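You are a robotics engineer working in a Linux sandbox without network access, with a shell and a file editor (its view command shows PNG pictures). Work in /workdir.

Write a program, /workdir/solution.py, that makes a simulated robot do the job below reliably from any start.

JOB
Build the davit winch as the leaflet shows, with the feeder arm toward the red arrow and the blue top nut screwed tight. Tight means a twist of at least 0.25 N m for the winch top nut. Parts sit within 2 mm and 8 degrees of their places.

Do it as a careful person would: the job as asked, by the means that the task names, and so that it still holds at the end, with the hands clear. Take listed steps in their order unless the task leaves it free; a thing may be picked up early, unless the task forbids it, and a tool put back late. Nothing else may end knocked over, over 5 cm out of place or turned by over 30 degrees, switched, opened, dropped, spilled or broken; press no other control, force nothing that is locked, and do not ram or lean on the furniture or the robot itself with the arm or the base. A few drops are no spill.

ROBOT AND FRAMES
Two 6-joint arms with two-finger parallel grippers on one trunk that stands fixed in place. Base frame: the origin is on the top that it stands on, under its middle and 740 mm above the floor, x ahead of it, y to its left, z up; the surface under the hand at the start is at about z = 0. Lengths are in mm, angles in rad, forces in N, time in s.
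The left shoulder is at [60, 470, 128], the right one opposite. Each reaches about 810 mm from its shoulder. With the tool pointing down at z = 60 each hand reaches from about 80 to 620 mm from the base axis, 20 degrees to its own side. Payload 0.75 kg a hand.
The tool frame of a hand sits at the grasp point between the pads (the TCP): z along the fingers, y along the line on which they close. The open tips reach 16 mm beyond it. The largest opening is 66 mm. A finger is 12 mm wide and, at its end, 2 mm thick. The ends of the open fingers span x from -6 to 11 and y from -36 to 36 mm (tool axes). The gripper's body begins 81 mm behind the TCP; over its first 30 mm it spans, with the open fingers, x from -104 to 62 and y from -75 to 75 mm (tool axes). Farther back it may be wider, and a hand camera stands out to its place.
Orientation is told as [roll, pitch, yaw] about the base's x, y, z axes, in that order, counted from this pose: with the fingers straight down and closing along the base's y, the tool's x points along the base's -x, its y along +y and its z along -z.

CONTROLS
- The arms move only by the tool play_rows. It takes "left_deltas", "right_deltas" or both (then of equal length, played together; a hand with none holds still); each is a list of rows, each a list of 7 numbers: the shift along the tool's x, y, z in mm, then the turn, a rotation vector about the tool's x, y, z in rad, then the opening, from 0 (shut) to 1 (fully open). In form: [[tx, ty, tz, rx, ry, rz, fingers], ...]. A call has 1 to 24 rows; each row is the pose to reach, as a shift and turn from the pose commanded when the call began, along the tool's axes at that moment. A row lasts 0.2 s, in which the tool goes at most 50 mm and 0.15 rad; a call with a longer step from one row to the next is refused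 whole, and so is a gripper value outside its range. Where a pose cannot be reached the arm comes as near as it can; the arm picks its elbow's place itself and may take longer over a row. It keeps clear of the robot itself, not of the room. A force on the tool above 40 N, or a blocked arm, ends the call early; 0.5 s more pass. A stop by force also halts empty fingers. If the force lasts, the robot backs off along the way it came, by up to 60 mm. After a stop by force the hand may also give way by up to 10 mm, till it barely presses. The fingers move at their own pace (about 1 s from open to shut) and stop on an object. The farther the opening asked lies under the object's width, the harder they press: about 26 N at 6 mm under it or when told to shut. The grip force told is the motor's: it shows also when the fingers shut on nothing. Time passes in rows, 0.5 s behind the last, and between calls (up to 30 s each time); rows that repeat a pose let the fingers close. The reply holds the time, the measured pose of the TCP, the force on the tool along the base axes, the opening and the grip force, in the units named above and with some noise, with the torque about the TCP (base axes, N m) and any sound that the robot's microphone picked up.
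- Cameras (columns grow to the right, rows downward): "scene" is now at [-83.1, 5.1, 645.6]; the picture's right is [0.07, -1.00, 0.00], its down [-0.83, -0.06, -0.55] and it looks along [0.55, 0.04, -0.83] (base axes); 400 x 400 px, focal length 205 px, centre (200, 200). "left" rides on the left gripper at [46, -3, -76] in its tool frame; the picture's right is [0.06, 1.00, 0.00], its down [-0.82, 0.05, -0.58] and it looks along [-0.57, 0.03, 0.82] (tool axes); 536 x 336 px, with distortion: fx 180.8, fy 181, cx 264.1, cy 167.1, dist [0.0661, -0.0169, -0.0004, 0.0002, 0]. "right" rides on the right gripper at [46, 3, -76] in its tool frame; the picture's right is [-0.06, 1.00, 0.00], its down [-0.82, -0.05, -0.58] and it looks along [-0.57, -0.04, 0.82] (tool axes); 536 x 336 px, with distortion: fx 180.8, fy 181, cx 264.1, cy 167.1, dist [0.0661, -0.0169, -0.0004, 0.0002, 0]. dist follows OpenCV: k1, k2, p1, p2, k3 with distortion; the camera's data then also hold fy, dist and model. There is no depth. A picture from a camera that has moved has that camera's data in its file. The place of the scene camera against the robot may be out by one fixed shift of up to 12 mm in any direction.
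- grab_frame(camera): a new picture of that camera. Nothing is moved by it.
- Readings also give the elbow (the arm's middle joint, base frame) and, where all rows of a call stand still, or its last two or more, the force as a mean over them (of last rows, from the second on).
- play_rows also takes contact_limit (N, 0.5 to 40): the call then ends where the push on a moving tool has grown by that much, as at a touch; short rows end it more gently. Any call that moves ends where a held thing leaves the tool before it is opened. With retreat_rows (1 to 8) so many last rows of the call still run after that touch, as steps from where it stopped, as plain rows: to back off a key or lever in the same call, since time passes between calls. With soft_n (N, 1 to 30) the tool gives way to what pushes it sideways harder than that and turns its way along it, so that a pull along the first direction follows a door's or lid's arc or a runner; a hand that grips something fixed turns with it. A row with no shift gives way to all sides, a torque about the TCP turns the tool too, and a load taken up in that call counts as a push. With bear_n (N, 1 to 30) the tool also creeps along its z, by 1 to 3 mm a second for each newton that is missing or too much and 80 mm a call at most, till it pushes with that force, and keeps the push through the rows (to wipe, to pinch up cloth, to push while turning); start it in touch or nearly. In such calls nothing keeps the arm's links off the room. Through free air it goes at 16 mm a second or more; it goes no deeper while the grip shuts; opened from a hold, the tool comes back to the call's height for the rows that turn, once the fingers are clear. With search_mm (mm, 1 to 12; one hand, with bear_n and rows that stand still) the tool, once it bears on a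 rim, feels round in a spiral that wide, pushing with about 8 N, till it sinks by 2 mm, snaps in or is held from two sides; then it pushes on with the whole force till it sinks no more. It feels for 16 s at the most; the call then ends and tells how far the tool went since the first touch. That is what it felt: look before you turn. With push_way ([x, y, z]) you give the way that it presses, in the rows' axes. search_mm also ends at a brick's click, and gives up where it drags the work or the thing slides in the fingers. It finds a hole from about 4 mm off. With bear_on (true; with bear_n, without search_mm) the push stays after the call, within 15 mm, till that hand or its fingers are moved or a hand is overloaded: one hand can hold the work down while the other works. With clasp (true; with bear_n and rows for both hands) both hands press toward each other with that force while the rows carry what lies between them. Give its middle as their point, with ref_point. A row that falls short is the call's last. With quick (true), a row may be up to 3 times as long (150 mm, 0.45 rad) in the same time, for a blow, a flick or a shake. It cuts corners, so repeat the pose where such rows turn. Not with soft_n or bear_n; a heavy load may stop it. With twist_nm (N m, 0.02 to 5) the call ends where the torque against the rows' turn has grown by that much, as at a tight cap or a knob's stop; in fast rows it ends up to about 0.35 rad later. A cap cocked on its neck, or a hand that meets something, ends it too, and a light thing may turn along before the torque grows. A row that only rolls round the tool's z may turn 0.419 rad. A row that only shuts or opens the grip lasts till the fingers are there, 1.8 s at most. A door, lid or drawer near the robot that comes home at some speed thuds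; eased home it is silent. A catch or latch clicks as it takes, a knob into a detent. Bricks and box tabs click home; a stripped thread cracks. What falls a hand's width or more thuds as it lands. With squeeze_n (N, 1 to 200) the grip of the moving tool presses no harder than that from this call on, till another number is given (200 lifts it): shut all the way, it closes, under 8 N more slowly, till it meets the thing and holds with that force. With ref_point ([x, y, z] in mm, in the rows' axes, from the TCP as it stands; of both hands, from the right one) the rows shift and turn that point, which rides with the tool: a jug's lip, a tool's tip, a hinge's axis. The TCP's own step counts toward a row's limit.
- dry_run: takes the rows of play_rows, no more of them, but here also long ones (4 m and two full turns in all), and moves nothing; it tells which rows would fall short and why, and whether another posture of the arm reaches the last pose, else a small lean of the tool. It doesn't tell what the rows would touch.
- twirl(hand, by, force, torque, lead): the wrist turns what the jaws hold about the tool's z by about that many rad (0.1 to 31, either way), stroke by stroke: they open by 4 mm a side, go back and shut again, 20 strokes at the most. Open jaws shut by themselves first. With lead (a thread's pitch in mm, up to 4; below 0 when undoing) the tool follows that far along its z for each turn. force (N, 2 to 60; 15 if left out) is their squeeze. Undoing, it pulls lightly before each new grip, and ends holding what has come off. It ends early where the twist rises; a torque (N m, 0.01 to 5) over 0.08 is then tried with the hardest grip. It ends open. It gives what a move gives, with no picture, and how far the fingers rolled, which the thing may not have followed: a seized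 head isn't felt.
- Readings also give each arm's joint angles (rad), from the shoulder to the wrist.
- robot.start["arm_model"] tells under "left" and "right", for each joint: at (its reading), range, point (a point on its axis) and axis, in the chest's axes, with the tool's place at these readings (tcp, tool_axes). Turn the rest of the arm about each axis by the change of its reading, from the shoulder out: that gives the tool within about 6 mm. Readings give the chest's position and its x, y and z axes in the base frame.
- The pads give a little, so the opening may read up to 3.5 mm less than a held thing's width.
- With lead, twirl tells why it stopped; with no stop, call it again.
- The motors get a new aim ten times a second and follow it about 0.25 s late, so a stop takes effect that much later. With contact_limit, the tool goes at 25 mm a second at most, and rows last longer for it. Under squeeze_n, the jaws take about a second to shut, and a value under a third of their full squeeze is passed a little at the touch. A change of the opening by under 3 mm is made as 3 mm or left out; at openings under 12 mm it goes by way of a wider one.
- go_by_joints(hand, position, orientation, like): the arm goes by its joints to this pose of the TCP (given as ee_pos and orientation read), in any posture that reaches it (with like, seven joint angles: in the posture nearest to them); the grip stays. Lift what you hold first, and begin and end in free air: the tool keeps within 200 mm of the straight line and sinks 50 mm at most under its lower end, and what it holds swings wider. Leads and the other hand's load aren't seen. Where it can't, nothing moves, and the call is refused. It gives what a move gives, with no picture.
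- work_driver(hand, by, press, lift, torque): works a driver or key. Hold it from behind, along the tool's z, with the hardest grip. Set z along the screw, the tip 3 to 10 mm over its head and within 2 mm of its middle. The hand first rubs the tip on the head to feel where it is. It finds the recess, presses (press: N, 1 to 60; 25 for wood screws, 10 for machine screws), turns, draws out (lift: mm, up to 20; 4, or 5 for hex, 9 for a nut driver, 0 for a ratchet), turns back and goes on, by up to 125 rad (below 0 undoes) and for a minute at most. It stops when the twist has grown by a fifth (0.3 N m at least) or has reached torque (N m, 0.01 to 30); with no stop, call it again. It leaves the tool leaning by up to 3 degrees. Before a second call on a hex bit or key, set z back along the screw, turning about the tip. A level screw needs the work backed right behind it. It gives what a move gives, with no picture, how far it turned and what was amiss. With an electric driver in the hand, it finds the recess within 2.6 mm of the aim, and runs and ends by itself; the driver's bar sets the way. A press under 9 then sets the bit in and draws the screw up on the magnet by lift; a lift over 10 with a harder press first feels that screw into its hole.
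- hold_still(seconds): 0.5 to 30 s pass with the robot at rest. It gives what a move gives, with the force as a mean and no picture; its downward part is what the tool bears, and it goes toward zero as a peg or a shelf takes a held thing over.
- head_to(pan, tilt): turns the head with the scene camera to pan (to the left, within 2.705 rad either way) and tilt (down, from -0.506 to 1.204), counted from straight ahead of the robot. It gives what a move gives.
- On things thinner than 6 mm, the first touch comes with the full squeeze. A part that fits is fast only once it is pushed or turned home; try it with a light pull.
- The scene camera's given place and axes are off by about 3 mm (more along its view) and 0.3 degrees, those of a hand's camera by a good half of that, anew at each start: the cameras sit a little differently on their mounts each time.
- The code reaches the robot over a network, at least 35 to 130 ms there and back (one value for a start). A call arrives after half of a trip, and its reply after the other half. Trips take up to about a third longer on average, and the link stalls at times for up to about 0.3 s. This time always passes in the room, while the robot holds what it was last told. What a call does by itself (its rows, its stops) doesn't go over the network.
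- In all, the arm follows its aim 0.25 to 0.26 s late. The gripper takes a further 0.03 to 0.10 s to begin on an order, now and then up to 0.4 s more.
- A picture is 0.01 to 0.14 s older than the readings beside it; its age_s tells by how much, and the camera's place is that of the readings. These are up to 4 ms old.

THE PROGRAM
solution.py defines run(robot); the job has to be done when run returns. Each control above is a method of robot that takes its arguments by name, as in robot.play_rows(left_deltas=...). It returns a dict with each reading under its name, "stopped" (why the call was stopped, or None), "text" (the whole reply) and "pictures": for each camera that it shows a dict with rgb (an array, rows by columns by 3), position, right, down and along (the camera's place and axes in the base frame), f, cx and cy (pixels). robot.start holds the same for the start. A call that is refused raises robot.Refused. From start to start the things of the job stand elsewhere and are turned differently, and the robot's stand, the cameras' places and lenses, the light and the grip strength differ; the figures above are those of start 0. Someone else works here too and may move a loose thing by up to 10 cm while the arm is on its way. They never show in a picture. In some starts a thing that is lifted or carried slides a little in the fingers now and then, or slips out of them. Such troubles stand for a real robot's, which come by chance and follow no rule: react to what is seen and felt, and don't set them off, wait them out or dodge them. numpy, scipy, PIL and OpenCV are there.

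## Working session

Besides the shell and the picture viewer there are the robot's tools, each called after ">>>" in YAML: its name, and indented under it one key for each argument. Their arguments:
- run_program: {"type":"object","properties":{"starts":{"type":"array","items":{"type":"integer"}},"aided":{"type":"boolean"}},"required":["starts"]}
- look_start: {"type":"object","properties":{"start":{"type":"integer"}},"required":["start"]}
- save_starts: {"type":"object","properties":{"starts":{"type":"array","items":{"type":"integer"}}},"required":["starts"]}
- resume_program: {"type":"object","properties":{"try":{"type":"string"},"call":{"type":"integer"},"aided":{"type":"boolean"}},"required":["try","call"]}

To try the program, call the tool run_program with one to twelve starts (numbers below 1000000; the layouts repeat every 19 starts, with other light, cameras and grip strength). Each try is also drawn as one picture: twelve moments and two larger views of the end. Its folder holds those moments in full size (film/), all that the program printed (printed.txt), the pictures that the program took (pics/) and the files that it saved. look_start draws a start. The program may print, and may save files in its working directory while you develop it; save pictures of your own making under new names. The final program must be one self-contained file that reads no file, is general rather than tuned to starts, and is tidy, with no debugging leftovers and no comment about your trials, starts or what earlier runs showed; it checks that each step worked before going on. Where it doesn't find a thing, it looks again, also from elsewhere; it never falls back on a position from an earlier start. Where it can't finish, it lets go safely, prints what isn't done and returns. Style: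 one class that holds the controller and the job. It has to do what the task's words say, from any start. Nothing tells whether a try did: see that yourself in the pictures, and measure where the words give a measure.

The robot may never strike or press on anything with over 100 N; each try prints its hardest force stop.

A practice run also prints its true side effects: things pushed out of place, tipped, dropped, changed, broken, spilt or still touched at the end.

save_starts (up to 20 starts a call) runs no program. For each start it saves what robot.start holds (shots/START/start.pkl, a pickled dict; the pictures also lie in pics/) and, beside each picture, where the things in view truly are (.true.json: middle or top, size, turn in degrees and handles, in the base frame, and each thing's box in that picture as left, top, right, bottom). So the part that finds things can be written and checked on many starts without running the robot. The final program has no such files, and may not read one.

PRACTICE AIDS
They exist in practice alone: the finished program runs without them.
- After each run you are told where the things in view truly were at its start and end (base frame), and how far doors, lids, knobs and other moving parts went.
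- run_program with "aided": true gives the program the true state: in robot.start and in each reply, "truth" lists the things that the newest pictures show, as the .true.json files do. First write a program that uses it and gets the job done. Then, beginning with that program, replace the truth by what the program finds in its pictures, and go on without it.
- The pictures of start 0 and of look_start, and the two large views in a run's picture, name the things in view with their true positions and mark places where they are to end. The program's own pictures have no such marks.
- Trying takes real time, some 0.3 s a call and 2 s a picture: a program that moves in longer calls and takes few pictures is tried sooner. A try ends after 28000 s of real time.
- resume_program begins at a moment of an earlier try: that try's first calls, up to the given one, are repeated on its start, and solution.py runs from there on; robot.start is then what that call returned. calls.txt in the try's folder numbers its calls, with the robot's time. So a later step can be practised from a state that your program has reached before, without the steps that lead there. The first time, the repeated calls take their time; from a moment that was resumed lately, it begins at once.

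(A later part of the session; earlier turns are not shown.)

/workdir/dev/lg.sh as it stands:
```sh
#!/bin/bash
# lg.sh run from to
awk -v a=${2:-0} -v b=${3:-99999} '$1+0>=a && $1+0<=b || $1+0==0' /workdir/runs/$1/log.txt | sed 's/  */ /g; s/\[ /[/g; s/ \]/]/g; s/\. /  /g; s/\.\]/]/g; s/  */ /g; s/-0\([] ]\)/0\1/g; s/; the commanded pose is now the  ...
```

View /tmp/m1.png

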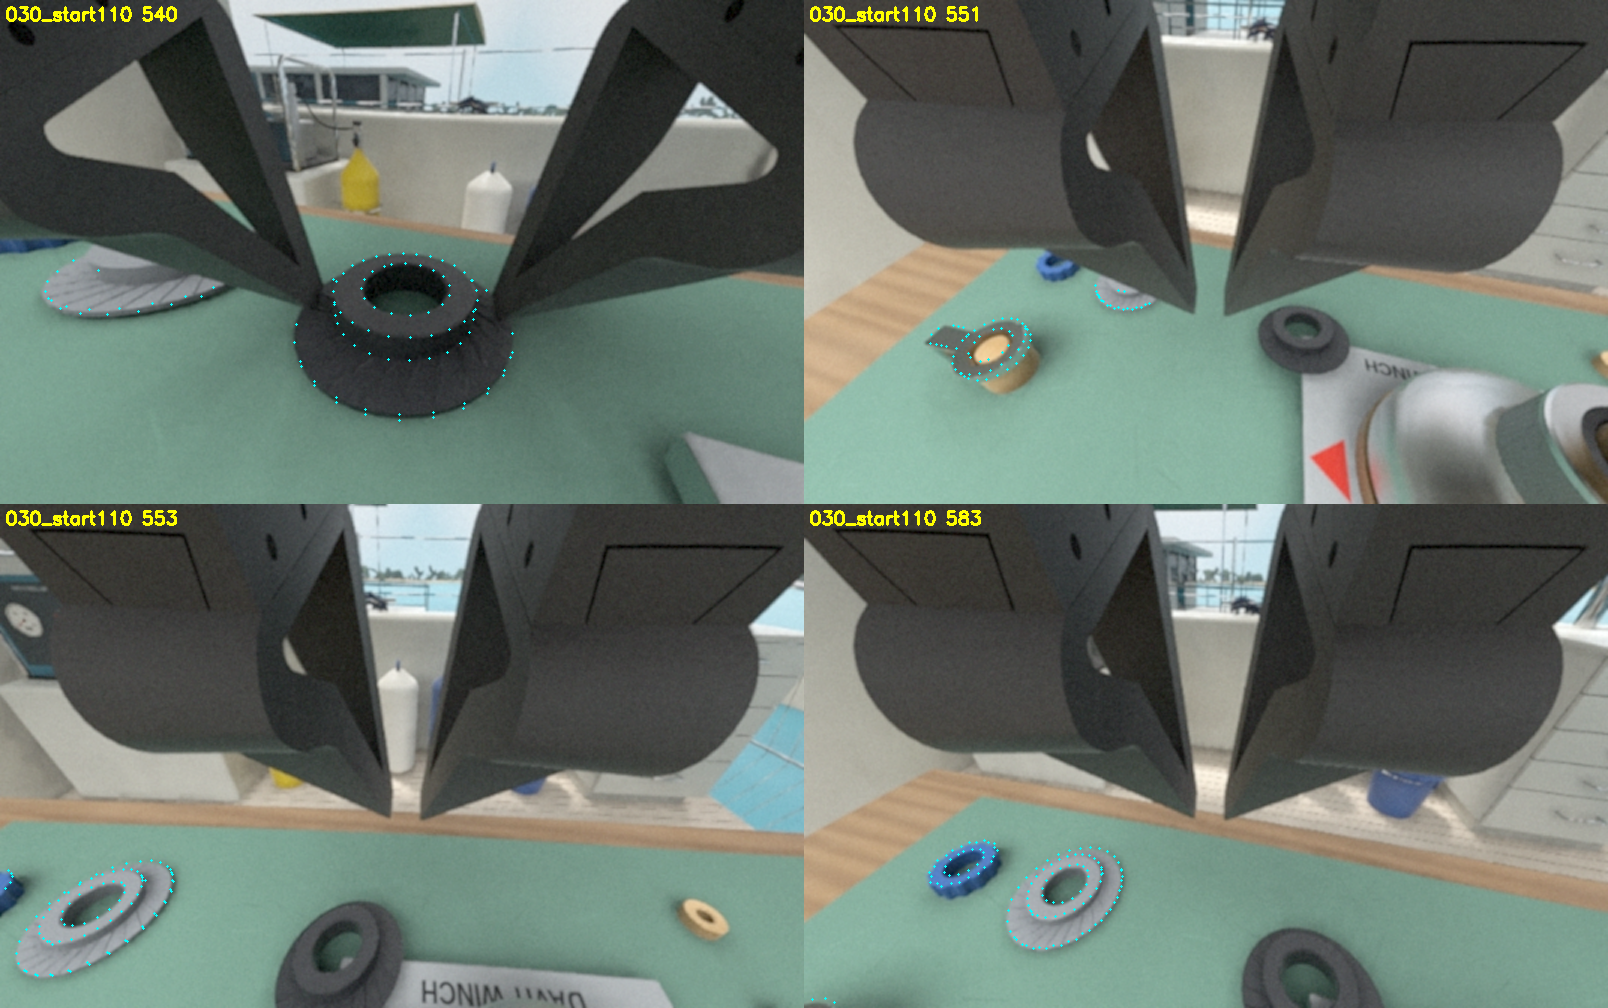

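```bash
cd /workdir; cat src/d_find.py
```

```text
from c_shapes import *  #DEV


# ---------------------------------------------------------------- coarse search in a picture

def from_above(view, centre, z, half, step):
    """The picture redrawn as a map of the level z (rows along y, columns along x), and where it shows anything."""
    ticks = np.arange(-round(half / step), round(half / step) + 1) * step
    places = np.stack([*np.meshgrid(centre[0] + ticks, centre[1] + ticks), np.full((len(ticks),) * 2, z)], -1)
    points = apply(inverse(view.camera), places)
    uv = project(view, points)
    return Record(rgb=sample(view.soft, uv), places=places, step=step, shown=(points[..., 2] > 15) & in_sight(view, uv))


def greenness(rgb):
    r, g, b = np.moveaxis(rgb, -1, 0)
    return np.clip((g - r) / (g + 6) / 0.12 - 0.4, 0, 1) * (g > 0.92 * b)


def slide(image, kernel):
    return cv2.filter2D(image.astype(np.float32), -1, kernel.astype(np.float32), borderType=cv2.BORDER_CONSTANT)


def spot_pedestal(view, centre, half, yaws):
    """The pose at which grey plate, bronze disc, red arrow and the mat around them match best, and the match."""
    chart = from_above(view, centre, PLATE_TOP + 4, half + 130, 3.0)
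    _, warm, red = np.moveaxis(tints(chart.rgb), -1, 0)
    green = greenness(chart.rgb)
    arrow = np.clip((red - 0.55) / 0.3, 0, 1)
    bronze = np.clip((warm - 0.25) / 0.25, 0, 1) * (1 - arrow)
    grey = np.clip(1.5 - (abs(warm) + abs(red)) / 0.3, 0, 1) * (1 - green) * (chart.rgb.mean(-1) > 45)
    ticks = np.arange(-44, 45) * chart.step
    cells = np.stack(np.meshgrid(ticks, ticks), -1)
    best = (-1.0, None)
    for yaw in yaws:
        x, y = np.moveaxis(cells @ rot(2, yaw)[:2, :2], -1, 0)
        beyond, radius = np.maximum(abs(x) - 90, abs(y) - 85), np.hypot(x, y)
        regions = [(bronze, radius < 56, 0.25), (grey, (radius > 66) & (beyond < -2), 0.35),
                   (green, (beyond > 3) & (beyond < 18), 0.3), (arrow, np.hypot(x - 72, y) < 9, 0.1)]
        match = sum(weight * slide(look * chart.shown, region)
                    / np.maximum(slide(chart.shown, region), 0.6 * region.sum()) for look, region, weight in regions)
        at = np.unravel_index(match.argmax(), match.shape)
        if match[at] > best[0]:
            best = (float(match[at]), upright([*chart.places[at][:2], 0], yaw))
    return best[1], best[0]


def spot_mat(view, pedestal):
    """The mat's pose and half sides, from the green that lies around the pedestal."""
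    chart = from_above(view, pedestal[:2, 3], MAT, 600, 4.0)
    green = ((greenness(chart.rgb) > 0.6) & chart.shown).astype(np.uint8)
    green = cv2.morphologyEx(green, cv2.MORPH_OPEN, np.ones((3, 3), np.uint8))
    around = norm(chart.places[..., :2] - pedestal[:2, 3]) < 115
    pieces = cv2.connectedComponents(cv2.dilate(green | around, np.ones((5, 5), np.uint8)))[1]
    mat = (pieces == pieces[around][0]) & (green > 0)
    centre, sides, angle = cv2.minAreaRect(chart.places[mat][:, :2].astype(np.float32))
    return Record(place=upright([*centre, MAT], math.radians(angle)), half=np.array(sides) / 2)


def spot_leaflet(view, mat):
    """The pose at which the standing leaflet's printed face matches best, and the match."""
    _, warm, red = np.moveaxis(tints(view.soft), -1, 0)
    grey = view.soft.mean(-1)
    level = cv2.blur(grey, (7, 7))
    paper = np.clip((0.36 - warm) / 0.1, 0, 1) * np.clip((red + 0.12) / 0.08, 0, 1) * np.clip(level / 25 - 2, 0, 1)
    printed = paper * np.clip(cv2.blur(abs(grey - level), (7, 7)) / (level + 10) / 0.06, 0, 1)
    looks = np.dstack([printed, paper]).astype(np.float32)
    long, high = np.linspace(-0.95, 0.95, 9), np.linspace(0.05, 0.95, 5)
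    inside = block(long, high, (0,))
    outside = np.vstack([block(long, (-0.07, 1.07), (0,)), block((-1.08, 1.08), high, (0,))])
    along, up, _ = np.vstack([inside, outside]).T
    face = np.c_[along * LEAFLET.length / 2, LEAFLET.foot + up * (LEAFLET.ridge - LEAFLET.foot), up * LEAFLET.height]

    def best_of(centre, half, step, yaws):
        ticks = np.arange(-half, half + 1, step)
        places = block(centre[0] + ticks, centre[1] + ticks, (0,))
        matches = []
        for yaw in yaws:
            seen = sample(looks, pixels_of(view, places[:, None] + face @ rot(2, yaw).T))
            fronts = (mat.place[:3, 3] - places) @ heading(yaw - math.pi / 2) > -LEAFLET.foot
            matches.append((seen[:, :len(inside), 0].mean(1) - 0.6 * seen[:, len(inside):, 1].mean(1)) * fronts)
        i, j = np.unravel_index(np.argmax(matches), np.shape(matches))
        return upright(places[j], yaws[i]), float(matches[i][j])

    place, _ = best_of(mat.place[:2, 3], 440, 20, yaw_of(mat.place) + np.radians(
        [side + off for side in (0, 90, 180, 270) for off in (-8, 0, 8)]))
    place, match = best_of(place[:2, 3], 60, 4, yaw_of(place) + np.radians(np.arange(-8, 8.1, 1)))
    corners = [(side * LEAFLET.length / 2, y, z) for y, z, sides in (
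        (LEAFLET.foot, 2, (-1, 1)), (LEAFLET.ridge, LEAFLET.height, (1, -1))) for side in sides]
    edges = np.vstack([segment(a, b, 25, 0.05) for a, b in zip(corners, corners[1:] + corners[:1])])
    place = view.camera @ fit_outline(view, lambda eye: edges, inverse(view.camera) @ place,
                                      spread_of((15, 15, 3), (0.005, 0.005, 0.04)), (5, 4, 3, 2)).pose
    return upright([*place[:2, 3], 0], yaw_of(place)), match


def colour_code(rgb):
    """Brightness, red over green and blue over green, as logarithms."""
    r, g, b = np.moveaxis(np.log(rgb + 8), -1, 0)
    return np.stack([(r + g + b) / 3, r - g, b - g], -1)


def flat_outline(form, eye):
    """Points and directions of the edges by which a part is told, as they fall on the level of its face."""
    z = form.face[0]
    if not form.standing:
        edges = part_outline(form, 1e4 * UP, form.holder)
        edges = edges[(abs(edges[:, 2] - z) < 0.3) & (edges[:, 5] == 0)]
        return edges[:, :2], edges[:, 3:5]
    edges = part_outline(form, eye)
    a, b = [(eye + (points - eye) * (z - eye[2]) / (points[:, 2:] - eye[2]))[:, :2]
            for points in (edges[:, :3], edges[:, :3] + 0.1 * edges[:, 3:])]
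    return a, (b - a) / (norm(b - a)[:, None] + 1e-9)


def spot_part(view, form, centre, half, level, most=3):
    """Poses at which the face of such a part matches the picture best, each with its match."""
    step = 0.8 if max(form.radius, form.yaws / 4) < 18 else 1.25
    z, inner, outer = form.face
    yaws = np.arange(form.yaws) * form.period / form.yaws
    outlines = [flat_outline(form, (view.camera[:3, 3] - (*centre, level)) @ rot(2, yaw)) for yaw in yaws]
    size = int(max(norm(points).max() for points, _ in outlines) / step) + 2
    chart = from_above(view, centre, level + z, half + size * step, step)
    around = from_above(view, centre, MAT, half + 90, 4.0)
    mat = around.shown & (greenness(around.rgb) > 0.9)
    if mat.sum() < 30:
        return []
    code = colour_code(chart.rgb)
    slope = cv2.Sobel(code, -1, 1, 0, scale=0.25 / step) + 1j * cv2.Sobel(code, -1, 0, 1, scale=0.25 / step)
    field = (slope ** 2 * (1, 3, 3)).sum(-1) * chart.shown
    field = cv2.GaussianBlur(np.dstack([field.real, field.imag]) / (abs(field) + 0.012)[..., None], (0, 0), 0.7)
    radius = np.hypot(*np.mgrid[-size:size + 1, -size:size + 1]) * step
    face = (radius >= inner) & (radius <= outer)
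    share = slide(chart.shown, face) / face.sum()
    ground = np.median(colour_code(around.rgb[mat]), 0)
    colour = slide((code - ground) * chart.shown[..., None], face) / (face.sum() * np.maximum(share, 0.05))[..., None]
    misfit = norm((colour - np.clip(colour, *form.colour)) * (2, 4, 4))
    best, turn = np.full(share.shape, -1.0), np.zeros(share.shape)
    for yaw, (points, ways) in zip(yaws, outlines):
        R = rot(2, yaw)[:2, :2]
        at, way = np.round(points @ R.T / step).astype(int) + size, ways @ R.T
        kernel = np.zeros(face.shape, complex)
        np.add.at(kernel, (at[:, 1], at[:, 0]), -(way[:, 0] + 1j * way[:, 1]) ** 2 / len(points))
        match = slide(field[..., 0], kernel.real) + slide(field[..., 1], kernel.imag)
        turn[match > best], best = yaw, np.maximum(best, match)
    best = np.where((share > 0.6) & (norm(chart.places[..., :2] - centre[:2]) < half), best - misfit, -1)
    found = []
    while len(found) < most and best.max() > 0.15:
        at = np.unravel_index(best.argmax(), best.shape)
        found.append(Record(place=upright([*chart.places[at][:2], level], turn[at]), match=best[at]))
        best[norm(chart.places - chart.places[at]) < outer + 5] = -1
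    return found


# ---------------------------------------------------------------- how far the arms are from their readings
# The errors are: six joint offsets, the give of five joints under weight, a shift of the arm's foot, six joint
# offsets that are forgotten as the arm moves on, and the shift and turn of the loose part that is being watched.

ERROR_SPREAD = np.r_[0.02, 0.012, 0.012, 0.035, 0.035, 0.045, np.full(5, 0.006), 14.0, 14.0, 2.0,
                     0.0012, 0.0012, 0.0012, 0.002, 0.002, 0.002, np.zeros(3)]
FOOT, PASSING, WATCHED = slice(11, 14), slice(14, 20), slice(20, 23)


def joint_loads(arm, q):
    """How heavily the arm's own weight bears on each joint; about 1 is usual."""
    tool, points, axes = forward(arm, q)
    places = [(points[1] + points[2]) / 2, (points[2] + points[3]) / 2, (points[3] + tool[:3, 3]) / 2]
    loads = np.zeros(6)
    for place, mass, joints in zip(places, (0.8, 0.7, 1.0), (2, 4, 6)):
        loads[:joints] -= mass * (np.cross(place - points, UP) * axes).sum(1)[:joints]
    return loads / [1, 600, 400, 100, 100, 100]


def joint_errors(arm, q):
    """Matrix that turns the errors into joint angles at this posture."""
    return np.hstack([np.eye(6), np.diag(joint_loads(arm, q))[:, 1:], np.zeros((6, 3)), np.eye(6), np.zeros((6, 3))])


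def true_pose(arm, q, read):
    """Where the tool truly is, and how it moves (shift, turn; base axes) with each of the errors."""
    E = joint_errors(arm, q)
    tool, points, axes = forward(arm, q + E @ arm.errors)
    G = jacobian(tool, points, axes) @ E
    G[:3, FOOT] = np.eye(3)
    return shifted(tool @ inverse(forward(arm, q)[0]) @ read, arm.errors[FOOT]), G


def within_reach(arm, tool):
    """The joint angles for this true pose; where the arm is a little short, the hand leans about the TCP."""
    tool = shifted(tool, -arm.errors[FOOT])
    for _ in range(30):
        wrist = tool[:3, 3] - arm.hand * tool[:3, 2] - arm.shoulder
        if norm(wrist) > arm.upper + arm.fore - 2:
            axis = np.cross(tool[:3, 2], wrist)
            tool = pose(cv2.Rodrigues(0.01 * axis / norm(axis))[0] @ tool[:3, :3], tool[:3, 3])
    return joints_for(arm, tool)


def readings_for(arm, tool):
    """The joint readings at which the tool truly has this pose; None if out of reach."""
    q = within_reach(arm, tool)
    if q is None:
        return None
    guess = q - arm.errors[:6]
    return q - joint_errors(arm, guess) @ arm.errors


def depth_doubt(form, seen_at):
    """A small part's distance is hard to tell from its size: the spread along the ray, in the part's frame."""
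    ray = inverse(seen_at)[:3, 3] - form.height / 2 * UP
    along = np.r_[ray * (0.003 + 0.0011 * norm(ray) / max(form.radius, form.height / 3)), 0, 0, 0]
    return np.outer(along, along)


def play_in_grip(arm, shift, turn):
    """The spread of a held part's pose, from its play about the pads along the tool's axes."""
    carry = adjoint(inverse(arm.grip) @ pose(p=PADS))
    spin = np.max(turn) * (3 if 0 < arm.held.form.period < TURN else 0.5)
    return carry @ spread_of(shift, turn) @ carry.T + spread_of(0.01, (1e-4, 1e-4, spin))


def observe(arm, view, outline, place, reaches, least, first=None, form=None):
    """Fits the pedestal or a part that is expected at place, and refines the errors from it. None if it doesn't fit."""
    tool, G = true_pose(arm, view.joints, view.read)
    camera = tool @ arm.mount
    expected = inverse(camera) @ place
    G = -adjoint(inverse(place) @ pose(p=tool[:3, 3])) @ G
    jitter = adjoint(inverse(place) @ camera)
    noise = jitter @ spread_of(0.1, 0.0007) @ jitter.T
    if form:
        G[[0, 1, 5], WATCHED] = np.eye(3)
        noise += depth_doubt(form, expected) + spread_of((0.1, 0.1, 0.15), (0.006, 0.006, 0.01))
    total = G @ arm.doubt @ G.T + noise
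    fit = fit_outline(view, outline, expected, total, reaches, None if first is None else inverse(camera) @ first)
    if fit.support < least[0] or fit.count < least[1]:
        return None
    surprise = np.linalg.solve(total, to_vector(inverse(expected) @ fit.pose))
    gain = np.linalg.solve(total, G @ arm.doubt).T
    fit.errors = arm.errors + arm.doubt @ G.T @ surprise
    fit.doubt = arm.doubt - gain @ (total - 3 * fit.spread @ np.linalg.solve(total + 2 * fit.spread, total)) @ gain.T
    fit.doubt = (fit.doubt + fit.doubt.T) / 2
    x, y, yaw = fit.errors[WATCHED]
    fit.place, fit.errors[WATCHED] = place @ upright((x, y, 0), yaw), 0
    fit.oddness = math.sqrt(max(0.0, surprise @ total @ surprise))
    return fit


def watch_anew(arm, form, doubt):
    """Starts to watch a part whose place is known to about doubt."""
    arm.doubt[WATCHED] = arm.doubt[:, WATCHED] = 0
    arm.doubt[WATCHED, WATCHED] = np.diag([doubt, doubt, 0.15 if form.period else 1e-4]) ** 2


def forget(arm, travel):
    """The passing errors fade with the angle that the joints have travelled."""
    keep = np.ones(len(ERROR_SPREAD))
    keep[PASSING] = np.exp(-abs(travel) / 0.15 - norm(travel) / 0.6 - 0.02)
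    arm.errors = arm.errors * keep
    arm.doubt = arm.doubt * np.outer(keep, keep) + np.diag((1 - keep ** 2) * ERROR_SPREAD ** 2)


# ---------------------------------------------------------------- how far the joints end from their commands
# For each joint: a constant, the sag under load, the friction, its growth with load, and the sag under a held part.

USUAL_LAGS = np.array([[0, 0, 2.5, 0, 0], [8.5, 15, 13, 8, 12], [0, 0, 7, 0, 6],
                       [0, 0, 4, 0, 0], [1.5, 7, 3.2, 0, 0], [0, 0, 3.5, 0, 0]]) / 1000
LAG_SPREAD = np.array([[1, 0, 1.5, 0, 0], [3, 5, 2, 3, 12], [3, 3, 2, 0, 12],
                       [4, 4, 2, 0, 8], [3, 4, 1.5, 0, 12], [3, 0, 1.5, 0, 0]]) / 1000
LAG_NOISE = np.array([2, 4, 4, 4, 4, 4]) / 1000


def lag_terms(arm, q, way):
    load = joint_loads(arm, q) - (0, 1.1, 0, 0, 0, 0)
    return np.c_[np.ones(6), load, -way * np.ones(6), -way * load, np.full(6, arm.held.form.weight if arm.held else 0)]


def lag_at(arm, q, way):
    """How far each joint ends beyond its command when it gets to q going up (1) or down (-1)."""
    return (lag_terms(arm, q, way) * arm.lags).sum(1)


def learn_lags(arm, lag, moved):
    """Refines the lags of the joints that have just moved freely."""
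    terms = lag_terms(arm, arm.q, np.sign(moved))
    for j in np.flatnonzero(abs(moved) > 0.008):
        arm.lag_doubt[j, 0, 0] += 0.0005 ** 2
        link = arm.lag_doubt[j] @ terms[j]
        total = terms[j] @ link + LAG_NOISE[j] ** 2
        surprise = lag[j] - terms[j] @ arm.lags[j]
        total = max(total, surprise ** 2 / 4)
        arm.lags[j] += link * surprise / total
        arm.lag_doubt[j] -= np.outer(link, link) / total
```

```bash
cd /workdir; for f in $(grep -l -E "left the tool|slipped out" runs/0{1,2,3}*/log.txt); do echo == $f; grep -n -E "left the tool|slipped out" $f | cut -c1-150; n=$(grep -n -E "left the tool|slipped out" $f | head -1 | cut -d: -f1); head -$n $f | grep PLAN | tail -1 | sed 's/  */ /g'| cut -c1-150; tail -n +$n $f | grep -E "found|RECOVERED" | head -2 | sed 's/  */ /g' | cut -c1-120; done; sed -n 1,172p src/b_vision.py | grep -n "^def " 
```

```text
== runs/019_start2/log.txt
602: 547  804    CALL play_rows {} | stopped: stopped in row 5 (left hand): the held thing left the tool; the commanded pose is now the measured one |
606: 548  805 SETBACK grey jaw it slipped out of the fingers
 537 790 PLAN grey jaw left cost 4.3 link 13 tilt 36.0 yaw -30.0 -45.0 from [627. 183.] to [364. 77. 131.] 0.9s
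 554 812 found grey jaw [627.4 183.3] -0.0 1.47
 554 812 RECOVERED False
== runs/020_start20/log.txt
594: 544  716    CALL play_rows {} | stopped: stopped in row 5 (left hand): the held thing left the tool; the commanded pose is now the measured one |
598: 545  716 SETBACK grey jaw it slipped out of the fingers
 534 702 PLAN grey jaw left cost 3.5 link 16 tilt 36.0 yaw -30.0 -64.8 from [622. 191.] to [360. 86. 131.] 0.8s
 551 723 found grey jaw [620.9 194.1] -0.0 1.50
 551 723 RECOVERED False
== runs/021_start24/log.txt
227: 196  309    CALL play_rows {} | stopped: stopped in row 5 (right hand): the held thing left the tool; the commanded pose is now the measured one 
536: 486  703    CALL play_rows {} | stopped: stopped in row 5 (left hand): the held thing left the tool; the commanded pose is now the measured one |
 183 289 PLAN large gear right cost 0.7 link 146 tilt 28.0 yaw -47.7 64.6 from [ 297. -152.] to [331. 60. 46.] 0.7s
 204 321 found large gear [ 300.2 -136.3] 9.0 1.34
 204 321 RECOVERED False
== runs/030_start108/log.txt
252: 222  364    CALL play_rows {} | stopped: stopped in row 7 (right hand): the held thing left the tool; the commanded pose is now the measured one 
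 208 338 PLAN large gear right cost 0.7 link 309 tilt 28.0 yaw 154.1 64.1 from [ 303. -163.] to [338. 49. 46.] 0.9s
 229 372 found large gear [ 316.1 -134.6] 12.4 1.40
 229 372 RECOVERED False
== runs/030_start110/log.txt
592: 544  801    CALL play_rows {} | stopped: stopped in row 6 (left hand): the held thing left the tool; the commanded pose is now the measured one |
 532 784 PLAN black jaw left cost 1.0 link 24 tilt 28.0 yaw -30.0 -55.1 from [553. 115.] to [365. 83. 118.] 2.2s
 589 891 RECOVERED False
6:def camera_pose(picture):
11:def make_view(picture):
20:def project(view, points):
33:def pixels_of(view, points):
37:def in_sight(view, uv, margin=3):
45:def sample(image, uv):
52:def blot(view, points, grow):
59:def tints(rgb):
69:def rim(radius, z, centre=(0, 0), count=None):
76:def segment(a, b, count, skip=0.12):
82:def loop(corners, z, spacing, skip=0.12):
88:def flanks(radius, low, high, eye, centre=(0, 0), count=8):
96:def facing(edges, eye, sign=1):
102:def behind(points, eye, cylinders, pad=0.0):
117:def nearest_edges(view, uv, normals, reach):
132:def fit_outline(view, outline, seen_at, spread, reaches, first=None, frame=None):
171:def spread_of(shift, turn):
```

```bash
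cd /workdir; grep -n -i -E "force|stopped" runs/030_start111/log.txt | grep -v -E "twist|search|felt|torque" | cut -c1-260 | head; echo; grep -n -i "force" runs/030_start111/calls.txt | cut -c1-200 | head -5; dev/lg.sh 021_start24 470 500 | grep -E "PLAN|left the|found|RECOV"; dev/lg.sh 030_start110 365 410
```

```text
 473 682 PLAN drum left cost 0.0 link 81 tilt 10.0 yaw -30.0 -54.6 from [451 250] to [356 85 38] 1.1s
 486 703  {} |  5 (left hand): the held thing left the tool | 
 493 710 found drum [458.5 236.3] 0.0 1.32
 493 710 RECOVERED False
 493 710 PLAN drum left cost 0.0 link 74 tilt 10.0 yaw -30.0 -54.6 from [459 236] to [356 85 38] 1.1s
 365 554 watch ['0.31/11'] dgrip [0 0 0] [0 0 0] off [0.2 -1.1 27.9] [-0.5 0.2 0.1] | ped 0.81/88 odd 1.2 d [-0.2 0 -0.5]
 365 554 lower 100.9 -> 103.5 [0.2 -1.1] [-0.5 0.2 0.1] F [3 -4 6]
 367 556 watch ['0.29/12'] dgrip [0 0 0] [0 0 0] off [0.2 -0.9 7.8] [-0.4 0.1 0.2] | ped 0.92/61 odd 0.5 d [0 -0.1 0.2]
 367 556 lower 81.6 -> 83.4 [0.2 -0.9] [-0.4 0.1 0.2] F [3 -3 5]
 369 558 watch ['0.39/14'] dgrip [0 0 0] [0 0 0] off [0.3 -1.7 3.3] [-0.6 0 0.1] | ped 0.98/59 odd 0.8 d [0.1 -0.1 0.1]
 369 558 lower 73.6 -> 78.9 [0.3 -1.7] [-0.6 0 0.1] F [2 -4 14]
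 371 559 watch ['0.43/15'] dgrip [0 0 0] [0 0 0] off [0.3 -1.7 3.3] [-0.7 -0.1 0] | ped 1.00/60 odd 0.4 d [0 0 0]
 371 559 lower 70.6 -> 78.9 [0.3 -1.7] [-0.7 -0.1 0] F [0 0 13]
 372 576  {'bear_n': 5,  'search_mm': 3} | stopped: None | 
 373 578 regain left [-0.1 -0.1 0] 
 374 578 watch ['0.34/12'] dgrip [0 0 0] [0 0 0] off [-0.1 -1.3 3] [0.2 -0.2 0.9] | ped 0.98/59 odd 0.8 d [-0.2 0.1 -0.1]
 374 578 FELT [-0.4 -0.1 -0.3] level 78.6 F [-0.4, 1.0, 6.7]
 376 579 watch ['0.41/15'] dgrip [0 0 0] [0 0 0] off [0.4 -1.9 2.9] [-1.2 -0.3 2.4] | ped 1.00/60 odd 0.5 d [0 -0.2 0.1]
 376 579 lower 71.6 -> 78.5 [0.3 -2] [-1.2 -0.3 -1] F [2 -2 16]
 378 582 watch ['0.35/12'] dgrip [0 0 0] [0 0 0] off [-0.2 -1.9 2.8] [-1.3 -0.2 -3.2] | ped 0.95/60 odd 0.8 d [-0.1 0.2 -0.2]
 378 582 lower 71.6 -> 78.4 [-0.1 -1.9] [-1.3 -0.2 0.2] F [2 -3 13]
 380 584 watch ['0.27/9'] dgrip [0 0 0] [0 0 0] off [0.7 -1.7 2.9] [-1.4 0 7.8] | ped 1.00/58 odd 0.9 d [0 -0.3 -0.1]
 380 584 lower 71.6 -> 78.5 [0.5 -1.8] [-1.4 0.1 -0.8] F [1 -1 10]
 382 587 watch ['0.46/16'] dgrip [0 0 0] [0 0 0] off [0.1 -2.3 2.6] [-2.5 -0.5 -6.6] | ped 0.97/66 odd 0.6 d [-0.1 0.2 -0.2]
 382 587 lower 71.6 -> 78.2 [0.5 -2.2] [-2.4 -0.6 2] F [-3 3 19]
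 384 590 watch ['0.43/16'] dgrip [0 0 0] [0 0 0] off [-0.1 -1.9 2.6] [-2.2 -0.3 -0.4] | ped 0.98/63 odd 0.8 d [0 -0.2 -0.2]
 384 590 lower 71.6 -> 78.2 [-0.1 -1.9] [-2.2 -0.3 -0.4] F [1 -2 11]
 384 590 RETRY home
 385 593 straight z 204.5 miss [-0.6 -0.4 -0.3] [-0.1 0.2 -0.2] F [0.1, -1.4, -7.1]
 386 593 watch ['0.26/20', '0.32/25', '0.43/32'] dgrip [0 0 0] [0 0 0] off [-0.1 -2.7 110.3] [-2.3 -0.2 -0.6] | ped 0.82/89 odd 0.7 d [-0.1 -0.3 0]
 388 595 watch ['0.32/25', '0.35/27'] dgrip [0 0 0] [0 0 0] off [-0.5 -1.1 97.3] [0.1 0.3 -0.1] | ped 0.89/85 odd 0.3 d [0.1 0 0]
 388 595 lower 171.0 -> 172.9 [-0.5 -1.1] [0.1 0.3 -0.1] F [-6 8 -2]
 390 596 watch ['0.35/27', '0.35/27'] dgrip [0 0 0] [0 0 0] off [-0.4 -0.1 90.4] [0.2 0.3 -0.1] | ped 0.89/85 odd 0.3 d [0 0 0.1]
 390 596 lower 166.5 -> 166.0 [-0.4 -0.1] [0.2 0.3 -0.1] F [2 -2 4]
 392 598 watch ['0.38/29', '0.35/27'] dgrip [0 0 0] [0 0 0] off [-0.4 0.2 87.5] [0.2 0.2 -0.1] | ped 0.90/85 odd 0.2 d [0 0.1 0]
 392 598 lower 163.0 -> 163.1 [-0.4 0.2] [0.2 0.2 -0.1] F [3 -2 5]
 394 600 watch ['0.34/26'] dgrip [0 0 0] [0 0 0] off [-0.3 -0.2 80.6] [0.2 0.2 0] | ped 0.91/90 odd 0.5 d [0 0.1 -0.1]
 394 600 lower 156.0 -> 156.2 [-0.3 -0.2] [0.2 0.2 0] F [0 -2 4]
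 396 602 watch ['0.35/27'] dgrip [0 0 0] [0 0 0] off [0.1 -1 72.1] [-0.4 0.1 0] | ped 0.89/83 odd 0.3 d [0 -0.1 0]
 396 602 lower 148.0 -> 147.7 [0.1 -1] [-0.4 0.1 0] F [3 -5 4]
 398 603 watch ['0.34/26'] dgrip [0 0 0] [0 0 0] off [0.4 -0.9 69.7] [-0.4 -0.3 -0.5] | ped 0.90/82 odd 0.4 d [-0.1 0 0]
 398 603 lower 143.0 -> 145.3 [0.4 -0.9] [-0.4 -0.3 -0.5] F [-3 4 2]
 400 605 watch ['0.30/23'] dgrip [0 0 0] [0 0 0] off [0.4 -1.2 69.2] [-0.5 -0.2 -0.2] | ped 0.89/82 odd 0.7 d [0.1 -0.1 0]
 400 605 lower 136.0 -> 144.8 [0.4 -1.2] [-0.5 -0.2 -0.2] F [6 -7 12]
 401 614  {'bear_n': 5,  'search_mm': 3} | stopped: None | 
 402 615 regain left [-0.3 -0.1 -1.7] 
 403 615 watch ['0.46/17'] dgrip [0 0 0] [0 0 0] off [0.3 -1.2 15.4] [0.2 -0.3 0.1] | ped 0.76/81 odd 0.9 d [-0.1 0 -0.5]
 403 615 FELT [0 -0.3 -53.8] level 91.0 F [1.5, -1.1, 4.3]
 405 616 watch ['0.40/16'] dgrip [0 0 0] [0 0 0] off [0.2 -1.2 8.6] [-0.5 -0.5 0.1] | ped 0.89/71 odd 1.1 d [0.2 -0.2 -0.1]
 405 616 lower 81.6 -> 84.2 [0.2 -1.2] [-0.5 -0.5 0.1] F [3 -4 4]
 407 618 watch ['0.38/13'] dgrip [0 0 0] [0 0 0] off [0.3 -1.9 2.8] [-0.6 -0.4 0.1] | ped 0.98/58 odd 0.8 d [0 0.1 0.2]
 407 618 lower 73.6 -> 78.4 [0.3 -1.9] [-0.6 -0.4 0.1] F [0 -1 10]
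 409 620 watch ['0.40/14'] dgrip [0 0 0] [0 0 0] off [0.4 -1.8 2.8] [-0.6 -0.4 0.1] | ped 0.98/58 odd 0.3 d [0 0 0]
 409 620 lower 70.6 -> 78.4 [0.4 -1.8] [-0.6 -0.4 0.1] F [-2 2 10]
 410 637  {'bear_n': 5,  'search_mm': 3} | stopped: None | 
```

```bash
cd /workdir; dev/lg.sh 030_start110 338 364 | cut -c1-150; echo ...; dev/lg.sh 030_start110 411 424 | cut -c1-150; dev/lg.sh 030_start110 425 500 | grep -E "SEEN|PLAN"; grep -n "CALL" runs/030_start111/log.txt | cut -c1-250
```

```text
 338 528 part 0.79/85 odd 0.8 at [184.6 -77.1] -0.0 moved [0 0] arm [-0.1 0.2 -0.3] | ped none 0.00
 339 530 nudge z 18.1 miss [-2.4 0.9 -2] [0.3 0.4 -0.1]
 340 530 part 0.76/81 odd 0.7 at [184.6 -77] -0.0 moved [-0.1 0] arm [0 0 0] | ped none 0.00
 341 532 gap 0 -> 37.8 32.6
 342 534 straight z 42.6 miss [0.3 -0.2 0.6] [0 0.1 -0.1] F [-0.5, -0.3, -7.2]
 343 534 watch ['0.35/28', '0.58/45', '0.65/51'] dgrip [-0.7 0.1 -0.2] [0.1 -0.4 0] off [-232 -69.1 -51.1] [-0.2 0.1 -25.3] | ped none 0.00
 344 537 travel left [364 85 205] miss [0.2 0.4 -0.3]
 345 537 watch ['0.29/22', '0.43/33', '0.44/34'] dgrip [0 0 0] [0 0 0] off [0.7 -0.7 110] [-0.2 -0.2 0.1] | ped 0.77/86 odd 0.8 d [0 -0.5 0.1]
 347 539 watch ['0.30/23', '0.43/33'] dgrip [0 0 0] [0 0 0] off [0.2 0.4 98.3] [-0.2 0 0.1] | ped 0.86/82 odd 0.6 d [-0.1 -0.1 0]
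 347 539 lower 171.0 -> 173.9 [0.2 0.4] [-0.2 0 0.1] F [7 -11 4]
 349 541 watch ['0.31/24', '0.41/31'] dgrip [0 0 0] [0 0 0] off [0.3 -0.2 91.6] [-0.5 -0.1 0.2] | ped 0.89/84 odd 0.2 d [0 0 0]
 349 541 lower 166.5 -> 167.2 [0.3 -0.2] [-0.5 -0.1 0.2] F [8 -10 3]
 351 542 watch ['0.30/23', '0.43/33'] dgrip [0 0 0] [0 0 0] off [0.1 0.5 87.5] [-0.5 -0.1 0.2] | ped 0.90/85 odd 0.8 d [0.1 0.1 0]
 351 542 lower 163.0 -> 163.1 [0.1 0.5] [-0.5 -0.1 0.2] F [8 -11 4]
 353 544 watch ['0.31/24'] dgrip [0 0 0] [0 0 0] off [0.2 -0.2 82.8] [-1 -0.1 0.2] | ped 0.89/84 odd 0.4 d [0 0 0.1]
 353 544 lower 156.0 -> 158.4 [0.2 -0.2] [-1 -0.1 0.2] F [6 -8 4]
 355 546 watch ['0.30/23'] dgrip [0 0 0] [0 0 0] off [0.4 -0.4 80.4] [-1.2 -0.2 0.2] | ped 0.90/85 odd 0.3 d [-0.1 0 0]
 355 546 lower 155.0 -> 156.0 [0.4 -0.4] [-1.2 -0.2 0.2] F [7 -9 3]
 357 547 watch ['0.31/24'] dgrip [0 0 0] [0 0 0] off [0.4 -0.3 71.3] [-0.4 -0.1 0.2] | ped 0.90/83 odd 0.4 d [0 0 -0.1]
 357 547 lower 148.0 -> 146.9 [0.4 -0.3] [-0.4 -0.1 0.2] F [1 0 2]
 359 549 watch ['0.26/20'] dgrip [0 0 0] [0 0 0] off [0.5 -0.6 69.7] [-0.2 0 0.3] | ped 0.86/79 odd 0.6 d [-0.1 0 -0.1]
 359 549 lower 143.0 -> 145.3 [0.5 -0.6] [-0.2 0 0.3] F [2 -2 6]
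 361 550 watch ['0.27/15'] dgrip [0 0 0] [0 0 0] off [0.4 -0.7 61.3] [-0.5 0.1 0.4] | ped 0.89/78 odd 0.7 d [0 -0.2 0]
 361 550 lower 136.0 -> 136.9 [0.4 -0.7] [-0.5 0.1 0.4] F [2 -3 5]
 363 552 watch ['0.22/11'] dgrip [0 0 0] [0 0 0] off [0.3 -1 50] [-0.5 0.1 0.1] | ped 0.77/88 odd 0.3 d [0 0.1 -0.1]
 363 552 lower 124.9 -> 125.6 [0.3 -1] [-0.5 0.1 0.1] F [0 -1 2]
...
 411 638 regain left [-0.1 0 0] 
 412 638 watch ['0.33/11'] dgrip [0 0 0] [0 0 0] off [0.1 -1.7 2.2] [1.3 0.4 -0.7] | ped 1.00/59 odd 0.5 d [0.1 0 0.1]
 412 638 FELT [0.2 -0.4 -0.5] level 77.8 F [2.0, -1.6, 9.1]
 414 640 watch ['0.39/13'] dgrip [0 0 0] [0 0 0] off [0.5 -1.9 2] [0.5 0.2 2.8] | ped 0.98/58 odd 0.5 d [0 -0.1 -0.2]
 414 640 lower 71.6 -> 77.6 [0.4 -2] [0.5 0.2 -0.6] F [1 -2 17]
 416 642 gap 44.4 -> 44.7 0.1
 417 644 straight z 121.3 miss [-0.5 -0.6 0.4] [-0.3 0.2 -0.2] F [-0.4, -0.2, -6.6]
 418 644 SEEN bearing 0.64/35 [0.1 -0.3 -0.7] ped 0.83/105 odd 0.8 d [-0.2 -0.1 0.1]
 418 644 SNAP 10
 418 644 PLAN spacer left cost 4.0 link 20 tilt 28.0 yaw -100.0 -55.1 from [130 -129] to [365 83 92] 2.4s
 419 650 travel left [131 -126 76] miss [0.1 0.4 1.5]
 420 650 part 0.92/89 odd 0.8 at [131.4 -130.2] -0.0 moved [1 -1.3] arm [0 0.2 -0.4] | ped none 0.00
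 421 652 straight z 43.6 miss [-0.3 -0.5 0] [-0.1 0.1 0.1] F [0.3, -3.4, 5.0]
 421 652 nudge z 32.0 miss [-0.4 -0.6 0] [-0.1 0.1 0.1]
 422 652 part 0.76/74 odd 0.9 at [131.4 -129.7] -0.0 moved [0 0.4] arm [0 0.1 -0.3] | ped none 0.00
 423 653 nudge z 20.5 miss [-0.4 0.7 1.5] [-0.1 0.1 0.2]
 424 653 part 0.80/78 odd 1.3 at [131.4 -129.7] -0.0 moved [0 0] arm [0.1 0.2 -0.3] | ped none 0.00
 455 684 SEEN spacer 0.53/27 [-0.1 0.2 0.2] ped 0.84/96 odd 0.8 d [-0.1 -0.1 0.3]
 455 684 PLAN bearing left cost 2.9 link 24 tilt 0.0 yaw 20.0 -55.1 from [131 -23] to [365 83 100] 1.9s
 490 723 SEEN bearing 0.69/36 [0.1 0.1 -0.5] ped 0.83/111 odd 0.9 d [0.1 -0.3 0.2]
 490 723 PLAN drum left cost 0.0 link 80 tilt 10.0 yaw -30.0 -55.1 from [461 249] to [365 83 38] 1.6s
78:  58  147    CALL play_rows {'bear_n': 5, 'push_way': [0.58, -0.0, 0.81], 'search_mm': 3} | stopped: None | 
508: 469  694    CALL play_rows {'bear_n': 5, 'push_way': [0.49, -0.02, 0.87], 'search_mm': 3} | stopped: stopped in row 3 (right hand): the force on the tool passed its limit at 40 N (the readings are from after the stop); the commanded pose is now 
548: 506  748    CALL play_rows {'bear_n': 5, 'push_way': [0.16, -0.09, 0.98], 'search_mm': 3} | stopped: None | 
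657: 608  871    CALL play_rows {'bear_n': 5, 'push_way': [0.43, -0.02, 0.9], 'search_mm': 3} | stopped: None | 
760: 708  990    CALL play_rows {'twist_nm': 0.15} | stopped: None | 
761: 709  992    CALL play_rows {'twist_nm': 0.15} | stopped: None | 
770: 722 1008    CALL play_rows {'twist_nm': 0.15} | stopped: None | 
771: 723 1010    CALL play_rows {'twist_nm': 0.15} | stopped: None | 
777: 731 1022    CALL play_rows {'twist_nm': 0.15} | stopped: None | 
778: 732 1024    CALL play_rows {'twist_nm': 0.15} | stopped: None | 
784: 740 1035    CALL play_rows {'twist_nm': 0.15} | stopped: None | 
785: 741 1037    CALL play_rows {'twist_nm': 0.15} | stopped: None | 
793: 753 1052    CALL play_rows {'twist_nm': 0.15} | stopped: stopped in row 11 (left hand): the torque grew by the amount asked; the commanded pose is now the measured one | 
```

```bash
cd /workdir; dev/lg.sh 030_start111 443 480 | cut -c1-170; grep -h -E "lower 7[0-9]\.[0-9] ->|lower 9[0-9]\.[0-9] ->" runs/0{19,2,3}*/log.txt | awk '{print $4, $6}' | awk '$1==73.6 {a=a" "$2} $1==98.5 {b=b" "$2} END {print a; print b}'
```

```text
 443 645 UNSEEN spacer 0.44/23 [0.2 0 0.1] ped 0.81/96 odd 0.6 d [0.2 -0.2 0.2]
 444 647 travel right [343 48 205] miss [1.9 0.6 -3]
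 445 647 SEEN spacer 0.66/35 [0.2 -0.3 0.7] ped 0.84/105 odd 1.2 d [-0.1 -0.2 0.6]
 445 647 SNAP 11
 445 647 PLAN bearing right cost 3.1 link 108 tilt 28.0 yaw 120.0 65.1 from [128 -21] to [361 85 100] 3.4s
 446 654 travel right [130 -23 82] miss [-1.1 -1.3 1.4]
 447 654 part 0.75/81 odd 0.8 at [128.6 -22.8] 0.0 moved [0.2 -1.9] arm [0 0.1 0.2] | ped none 0.94
 448 656 straight z 50.2 miss [-0.4 -0.3 0.4] [-0.1 0.1 0.1] F [0.1, 1.7, 3.8]
 448 656 nudge z 38.6 miss [-0.4 -0.3 0.4] [-0.1 0.1 0.1]
 449 656 part 0.78/84 odd 0.7 at [128.5 -22.6] 0.0 moved [-0.2 0.2] arm [0.1 0.1 0.2] | ped none 1.00
 450 658 nudge z 22.5 miss [-0.2 -0.9 -2] [-0.2 0.1 0.2]
 451 658 part 0.77/83 odd 0.7 at [128.4 -22.4] 0.0 moved [-0.1 0.1] arm [0.1 0.1 0.2] | ped none 0.00
 452 659 nudge z 18.5 miss [0.4 -0.4 0] [-0.2 0.1 0]
 453 659 part 0.73/79 odd 0.7 at [128.4 -22.4] 0.0 moved [-0.1 0.1] arm [0 0 0.1] | ped none 0.00
 454 661 gap 0 -> 36.8 29.2
 455 663 straight z 44.5 miss [-0.7 -1.3 0.8] [-0.2 0.2 -0.3] F [-0.7, 0.5, -8.4]
 456 663 watch ['0.72/57', '0.75/59', '0.76/60'] dgrip [0 0 0] [0 0 0] off [-46.6 -253.4 -76.2] [-0.1 0.4 54.4] | ped none 0.92
 457 667 travel right [360 81 207] miss [1.4 0.4 -3.3]
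 458 667 watch ['0.66/52', '0.73/58'] dgrip [0 0 0] [0 0 0] off [1 0.9 82.7] [0.1 -0.4 0] | ped 0.77/69 odd 0.8 d [0.1 -0.3 0.4]
 460 669 watch ['0.66/52', '0.76/60'] dgrip [0 0 0] [0 0 0] off [0.8 0.6 68.7] [0 -0.2 -0.1] | ped 0.93/62 odd 0.5 d [-0.1 -0.2 -0.1]
 460 669 lower 171.0 -> 169.2 [0.8 0.6] [0 -0.2 -0.1] F [13 21 5]
 462 670 watch ['0.65/51', '0.73/58'] dgrip [0 0 0] [0 0 0] off [0.8 0.2 68.4] [0 -0.1 -0.1] | ped 0.93/62 odd 0.4 d [0 0 0]
 462 670 lower 166.5 -> 168.9 [0.8 0.2] [0 -0.1 -0.1] F [6 12 2]
 464 672 watch ['0.67/53', '0.70/55'] dgrip [0 0 0] [0 0 0] off [-1.1 -0.7 66] [-0.1 0.3 0.4] | ped 0.93/62 odd 0.4 d [0.1 0 0.1]
 464 672 lower 163.0 -> 166.5 [-1.1 -0.7] [-0.1 0.3 0.4] F [9 14 3]
 466 674 watch ['0.77/61'] dgrip [0 0 0] [0 0 0] off [-1.1 0.1 55.1] [-0.1 0.3 0.2] | ped 0.91/59 odd 0.1 d [0 0 0]
 466 674 lower 156.0 -> 155.6 [-1.1 0.1] [-0.1 0.3 0.2] F [11 18 4]
 468 676 watch ['0.75/59'] dgrip [0 0 0] [0 0 0] off [-0.5 0.6 50.9] [0 0.1 -0.1] | ped 0.94/61 odd 0.3 d [0 0 -0.1]
 468 676 lower 148.0 -> 151.4 [-0.5 0.6] [0 0.1 -0.1] F [9 15 4]
 469 694  {'bear_n': 5,  'search_mm': 3} |  3 (right hand): the force on the tool passed its limit at 40 N (the readings are from after the stop) | 
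 470 695 regain right [0 -0.1 0] 
 471 695 watch ['0.24/4', '0.72/13'] dgrip [0.7 0 1.3] [0 0 0] off [-1.3 2.7 -2.3] [1.3 0.8 0.6] | ped 0.76/84 odd 0.6 d [-0.2 0.1 -0.3]
 471 695 FELT [1.2 1.4 -51.9] level 98.2 F [-1.6, -1.2, 5.7]
 473 696 watch ['0.62/13'] dgrip [0 0 0] [0 0 0] off [-1.2 2 -2.1] [0.7 0.6 0.1] | ped 0.81/87 odd 1.0 d [0.3 -0.1 -0.1]
 473 696 lower 98.5 -> 98.4 [-1.2 2] [0.7 0.6 0.1] F [-5 -9 -2]
 475 699 gap 44.3 -> 43.8 0.2
 476 701 straight z 146.5 miss [-0.1 0.9 0.4] [0.2 0.1 0] F [5.0, 6.6, -4.5]
 477 701 SEEN bearing 0.57/32 [0 0.4 -0.7] ped 0.73/77 odd 0.4 d [0.1 0 0]
 477 701 SNAP 12
 477 701 PLAN drum left cost 0.1 link 77 tilt 10.0 yaw -30.0 -54.9 from [457 252] to [361 85 38] 1.3s
 478 707 travel right [390 -480 300] miss [-0.4 2 -2.4]
 479 710 travel left [457 251 145] miss [-0.1 0.7 1]
 480 710 part 0.74/104 odd 0.7 at [456.7 251.6] -0.0 moved [0.2 -0.1] arm [0 0 -0.1] | ped 0.93/79 odd 1.2 d [-0.3 0.5 -0.5]
 75.9 75.2 75.0 74.8 75.3 75.7 75.8 75.5 76.1 74.9 75.3 75.3 75.1 75.5 75.0 75.2 75.2 75.7 75.3 75.0 75.0 75.5 75.2 73.0 75.3 75.0 76.0 75.3 75.1 75.6 78.9 78.4 75.2
 101.1 100.3 100.5 100.9 100.2 101.2 100.8 101.1 102.8 101.5 100.7 100.8 100.3 100.0 99.9 100.6 101.3 101.3 100.4 96.7 101.0 100.8 102.1 101.6 100.6 100.3 99.5 102.3 101.0 101.0 100.4 98.4
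```

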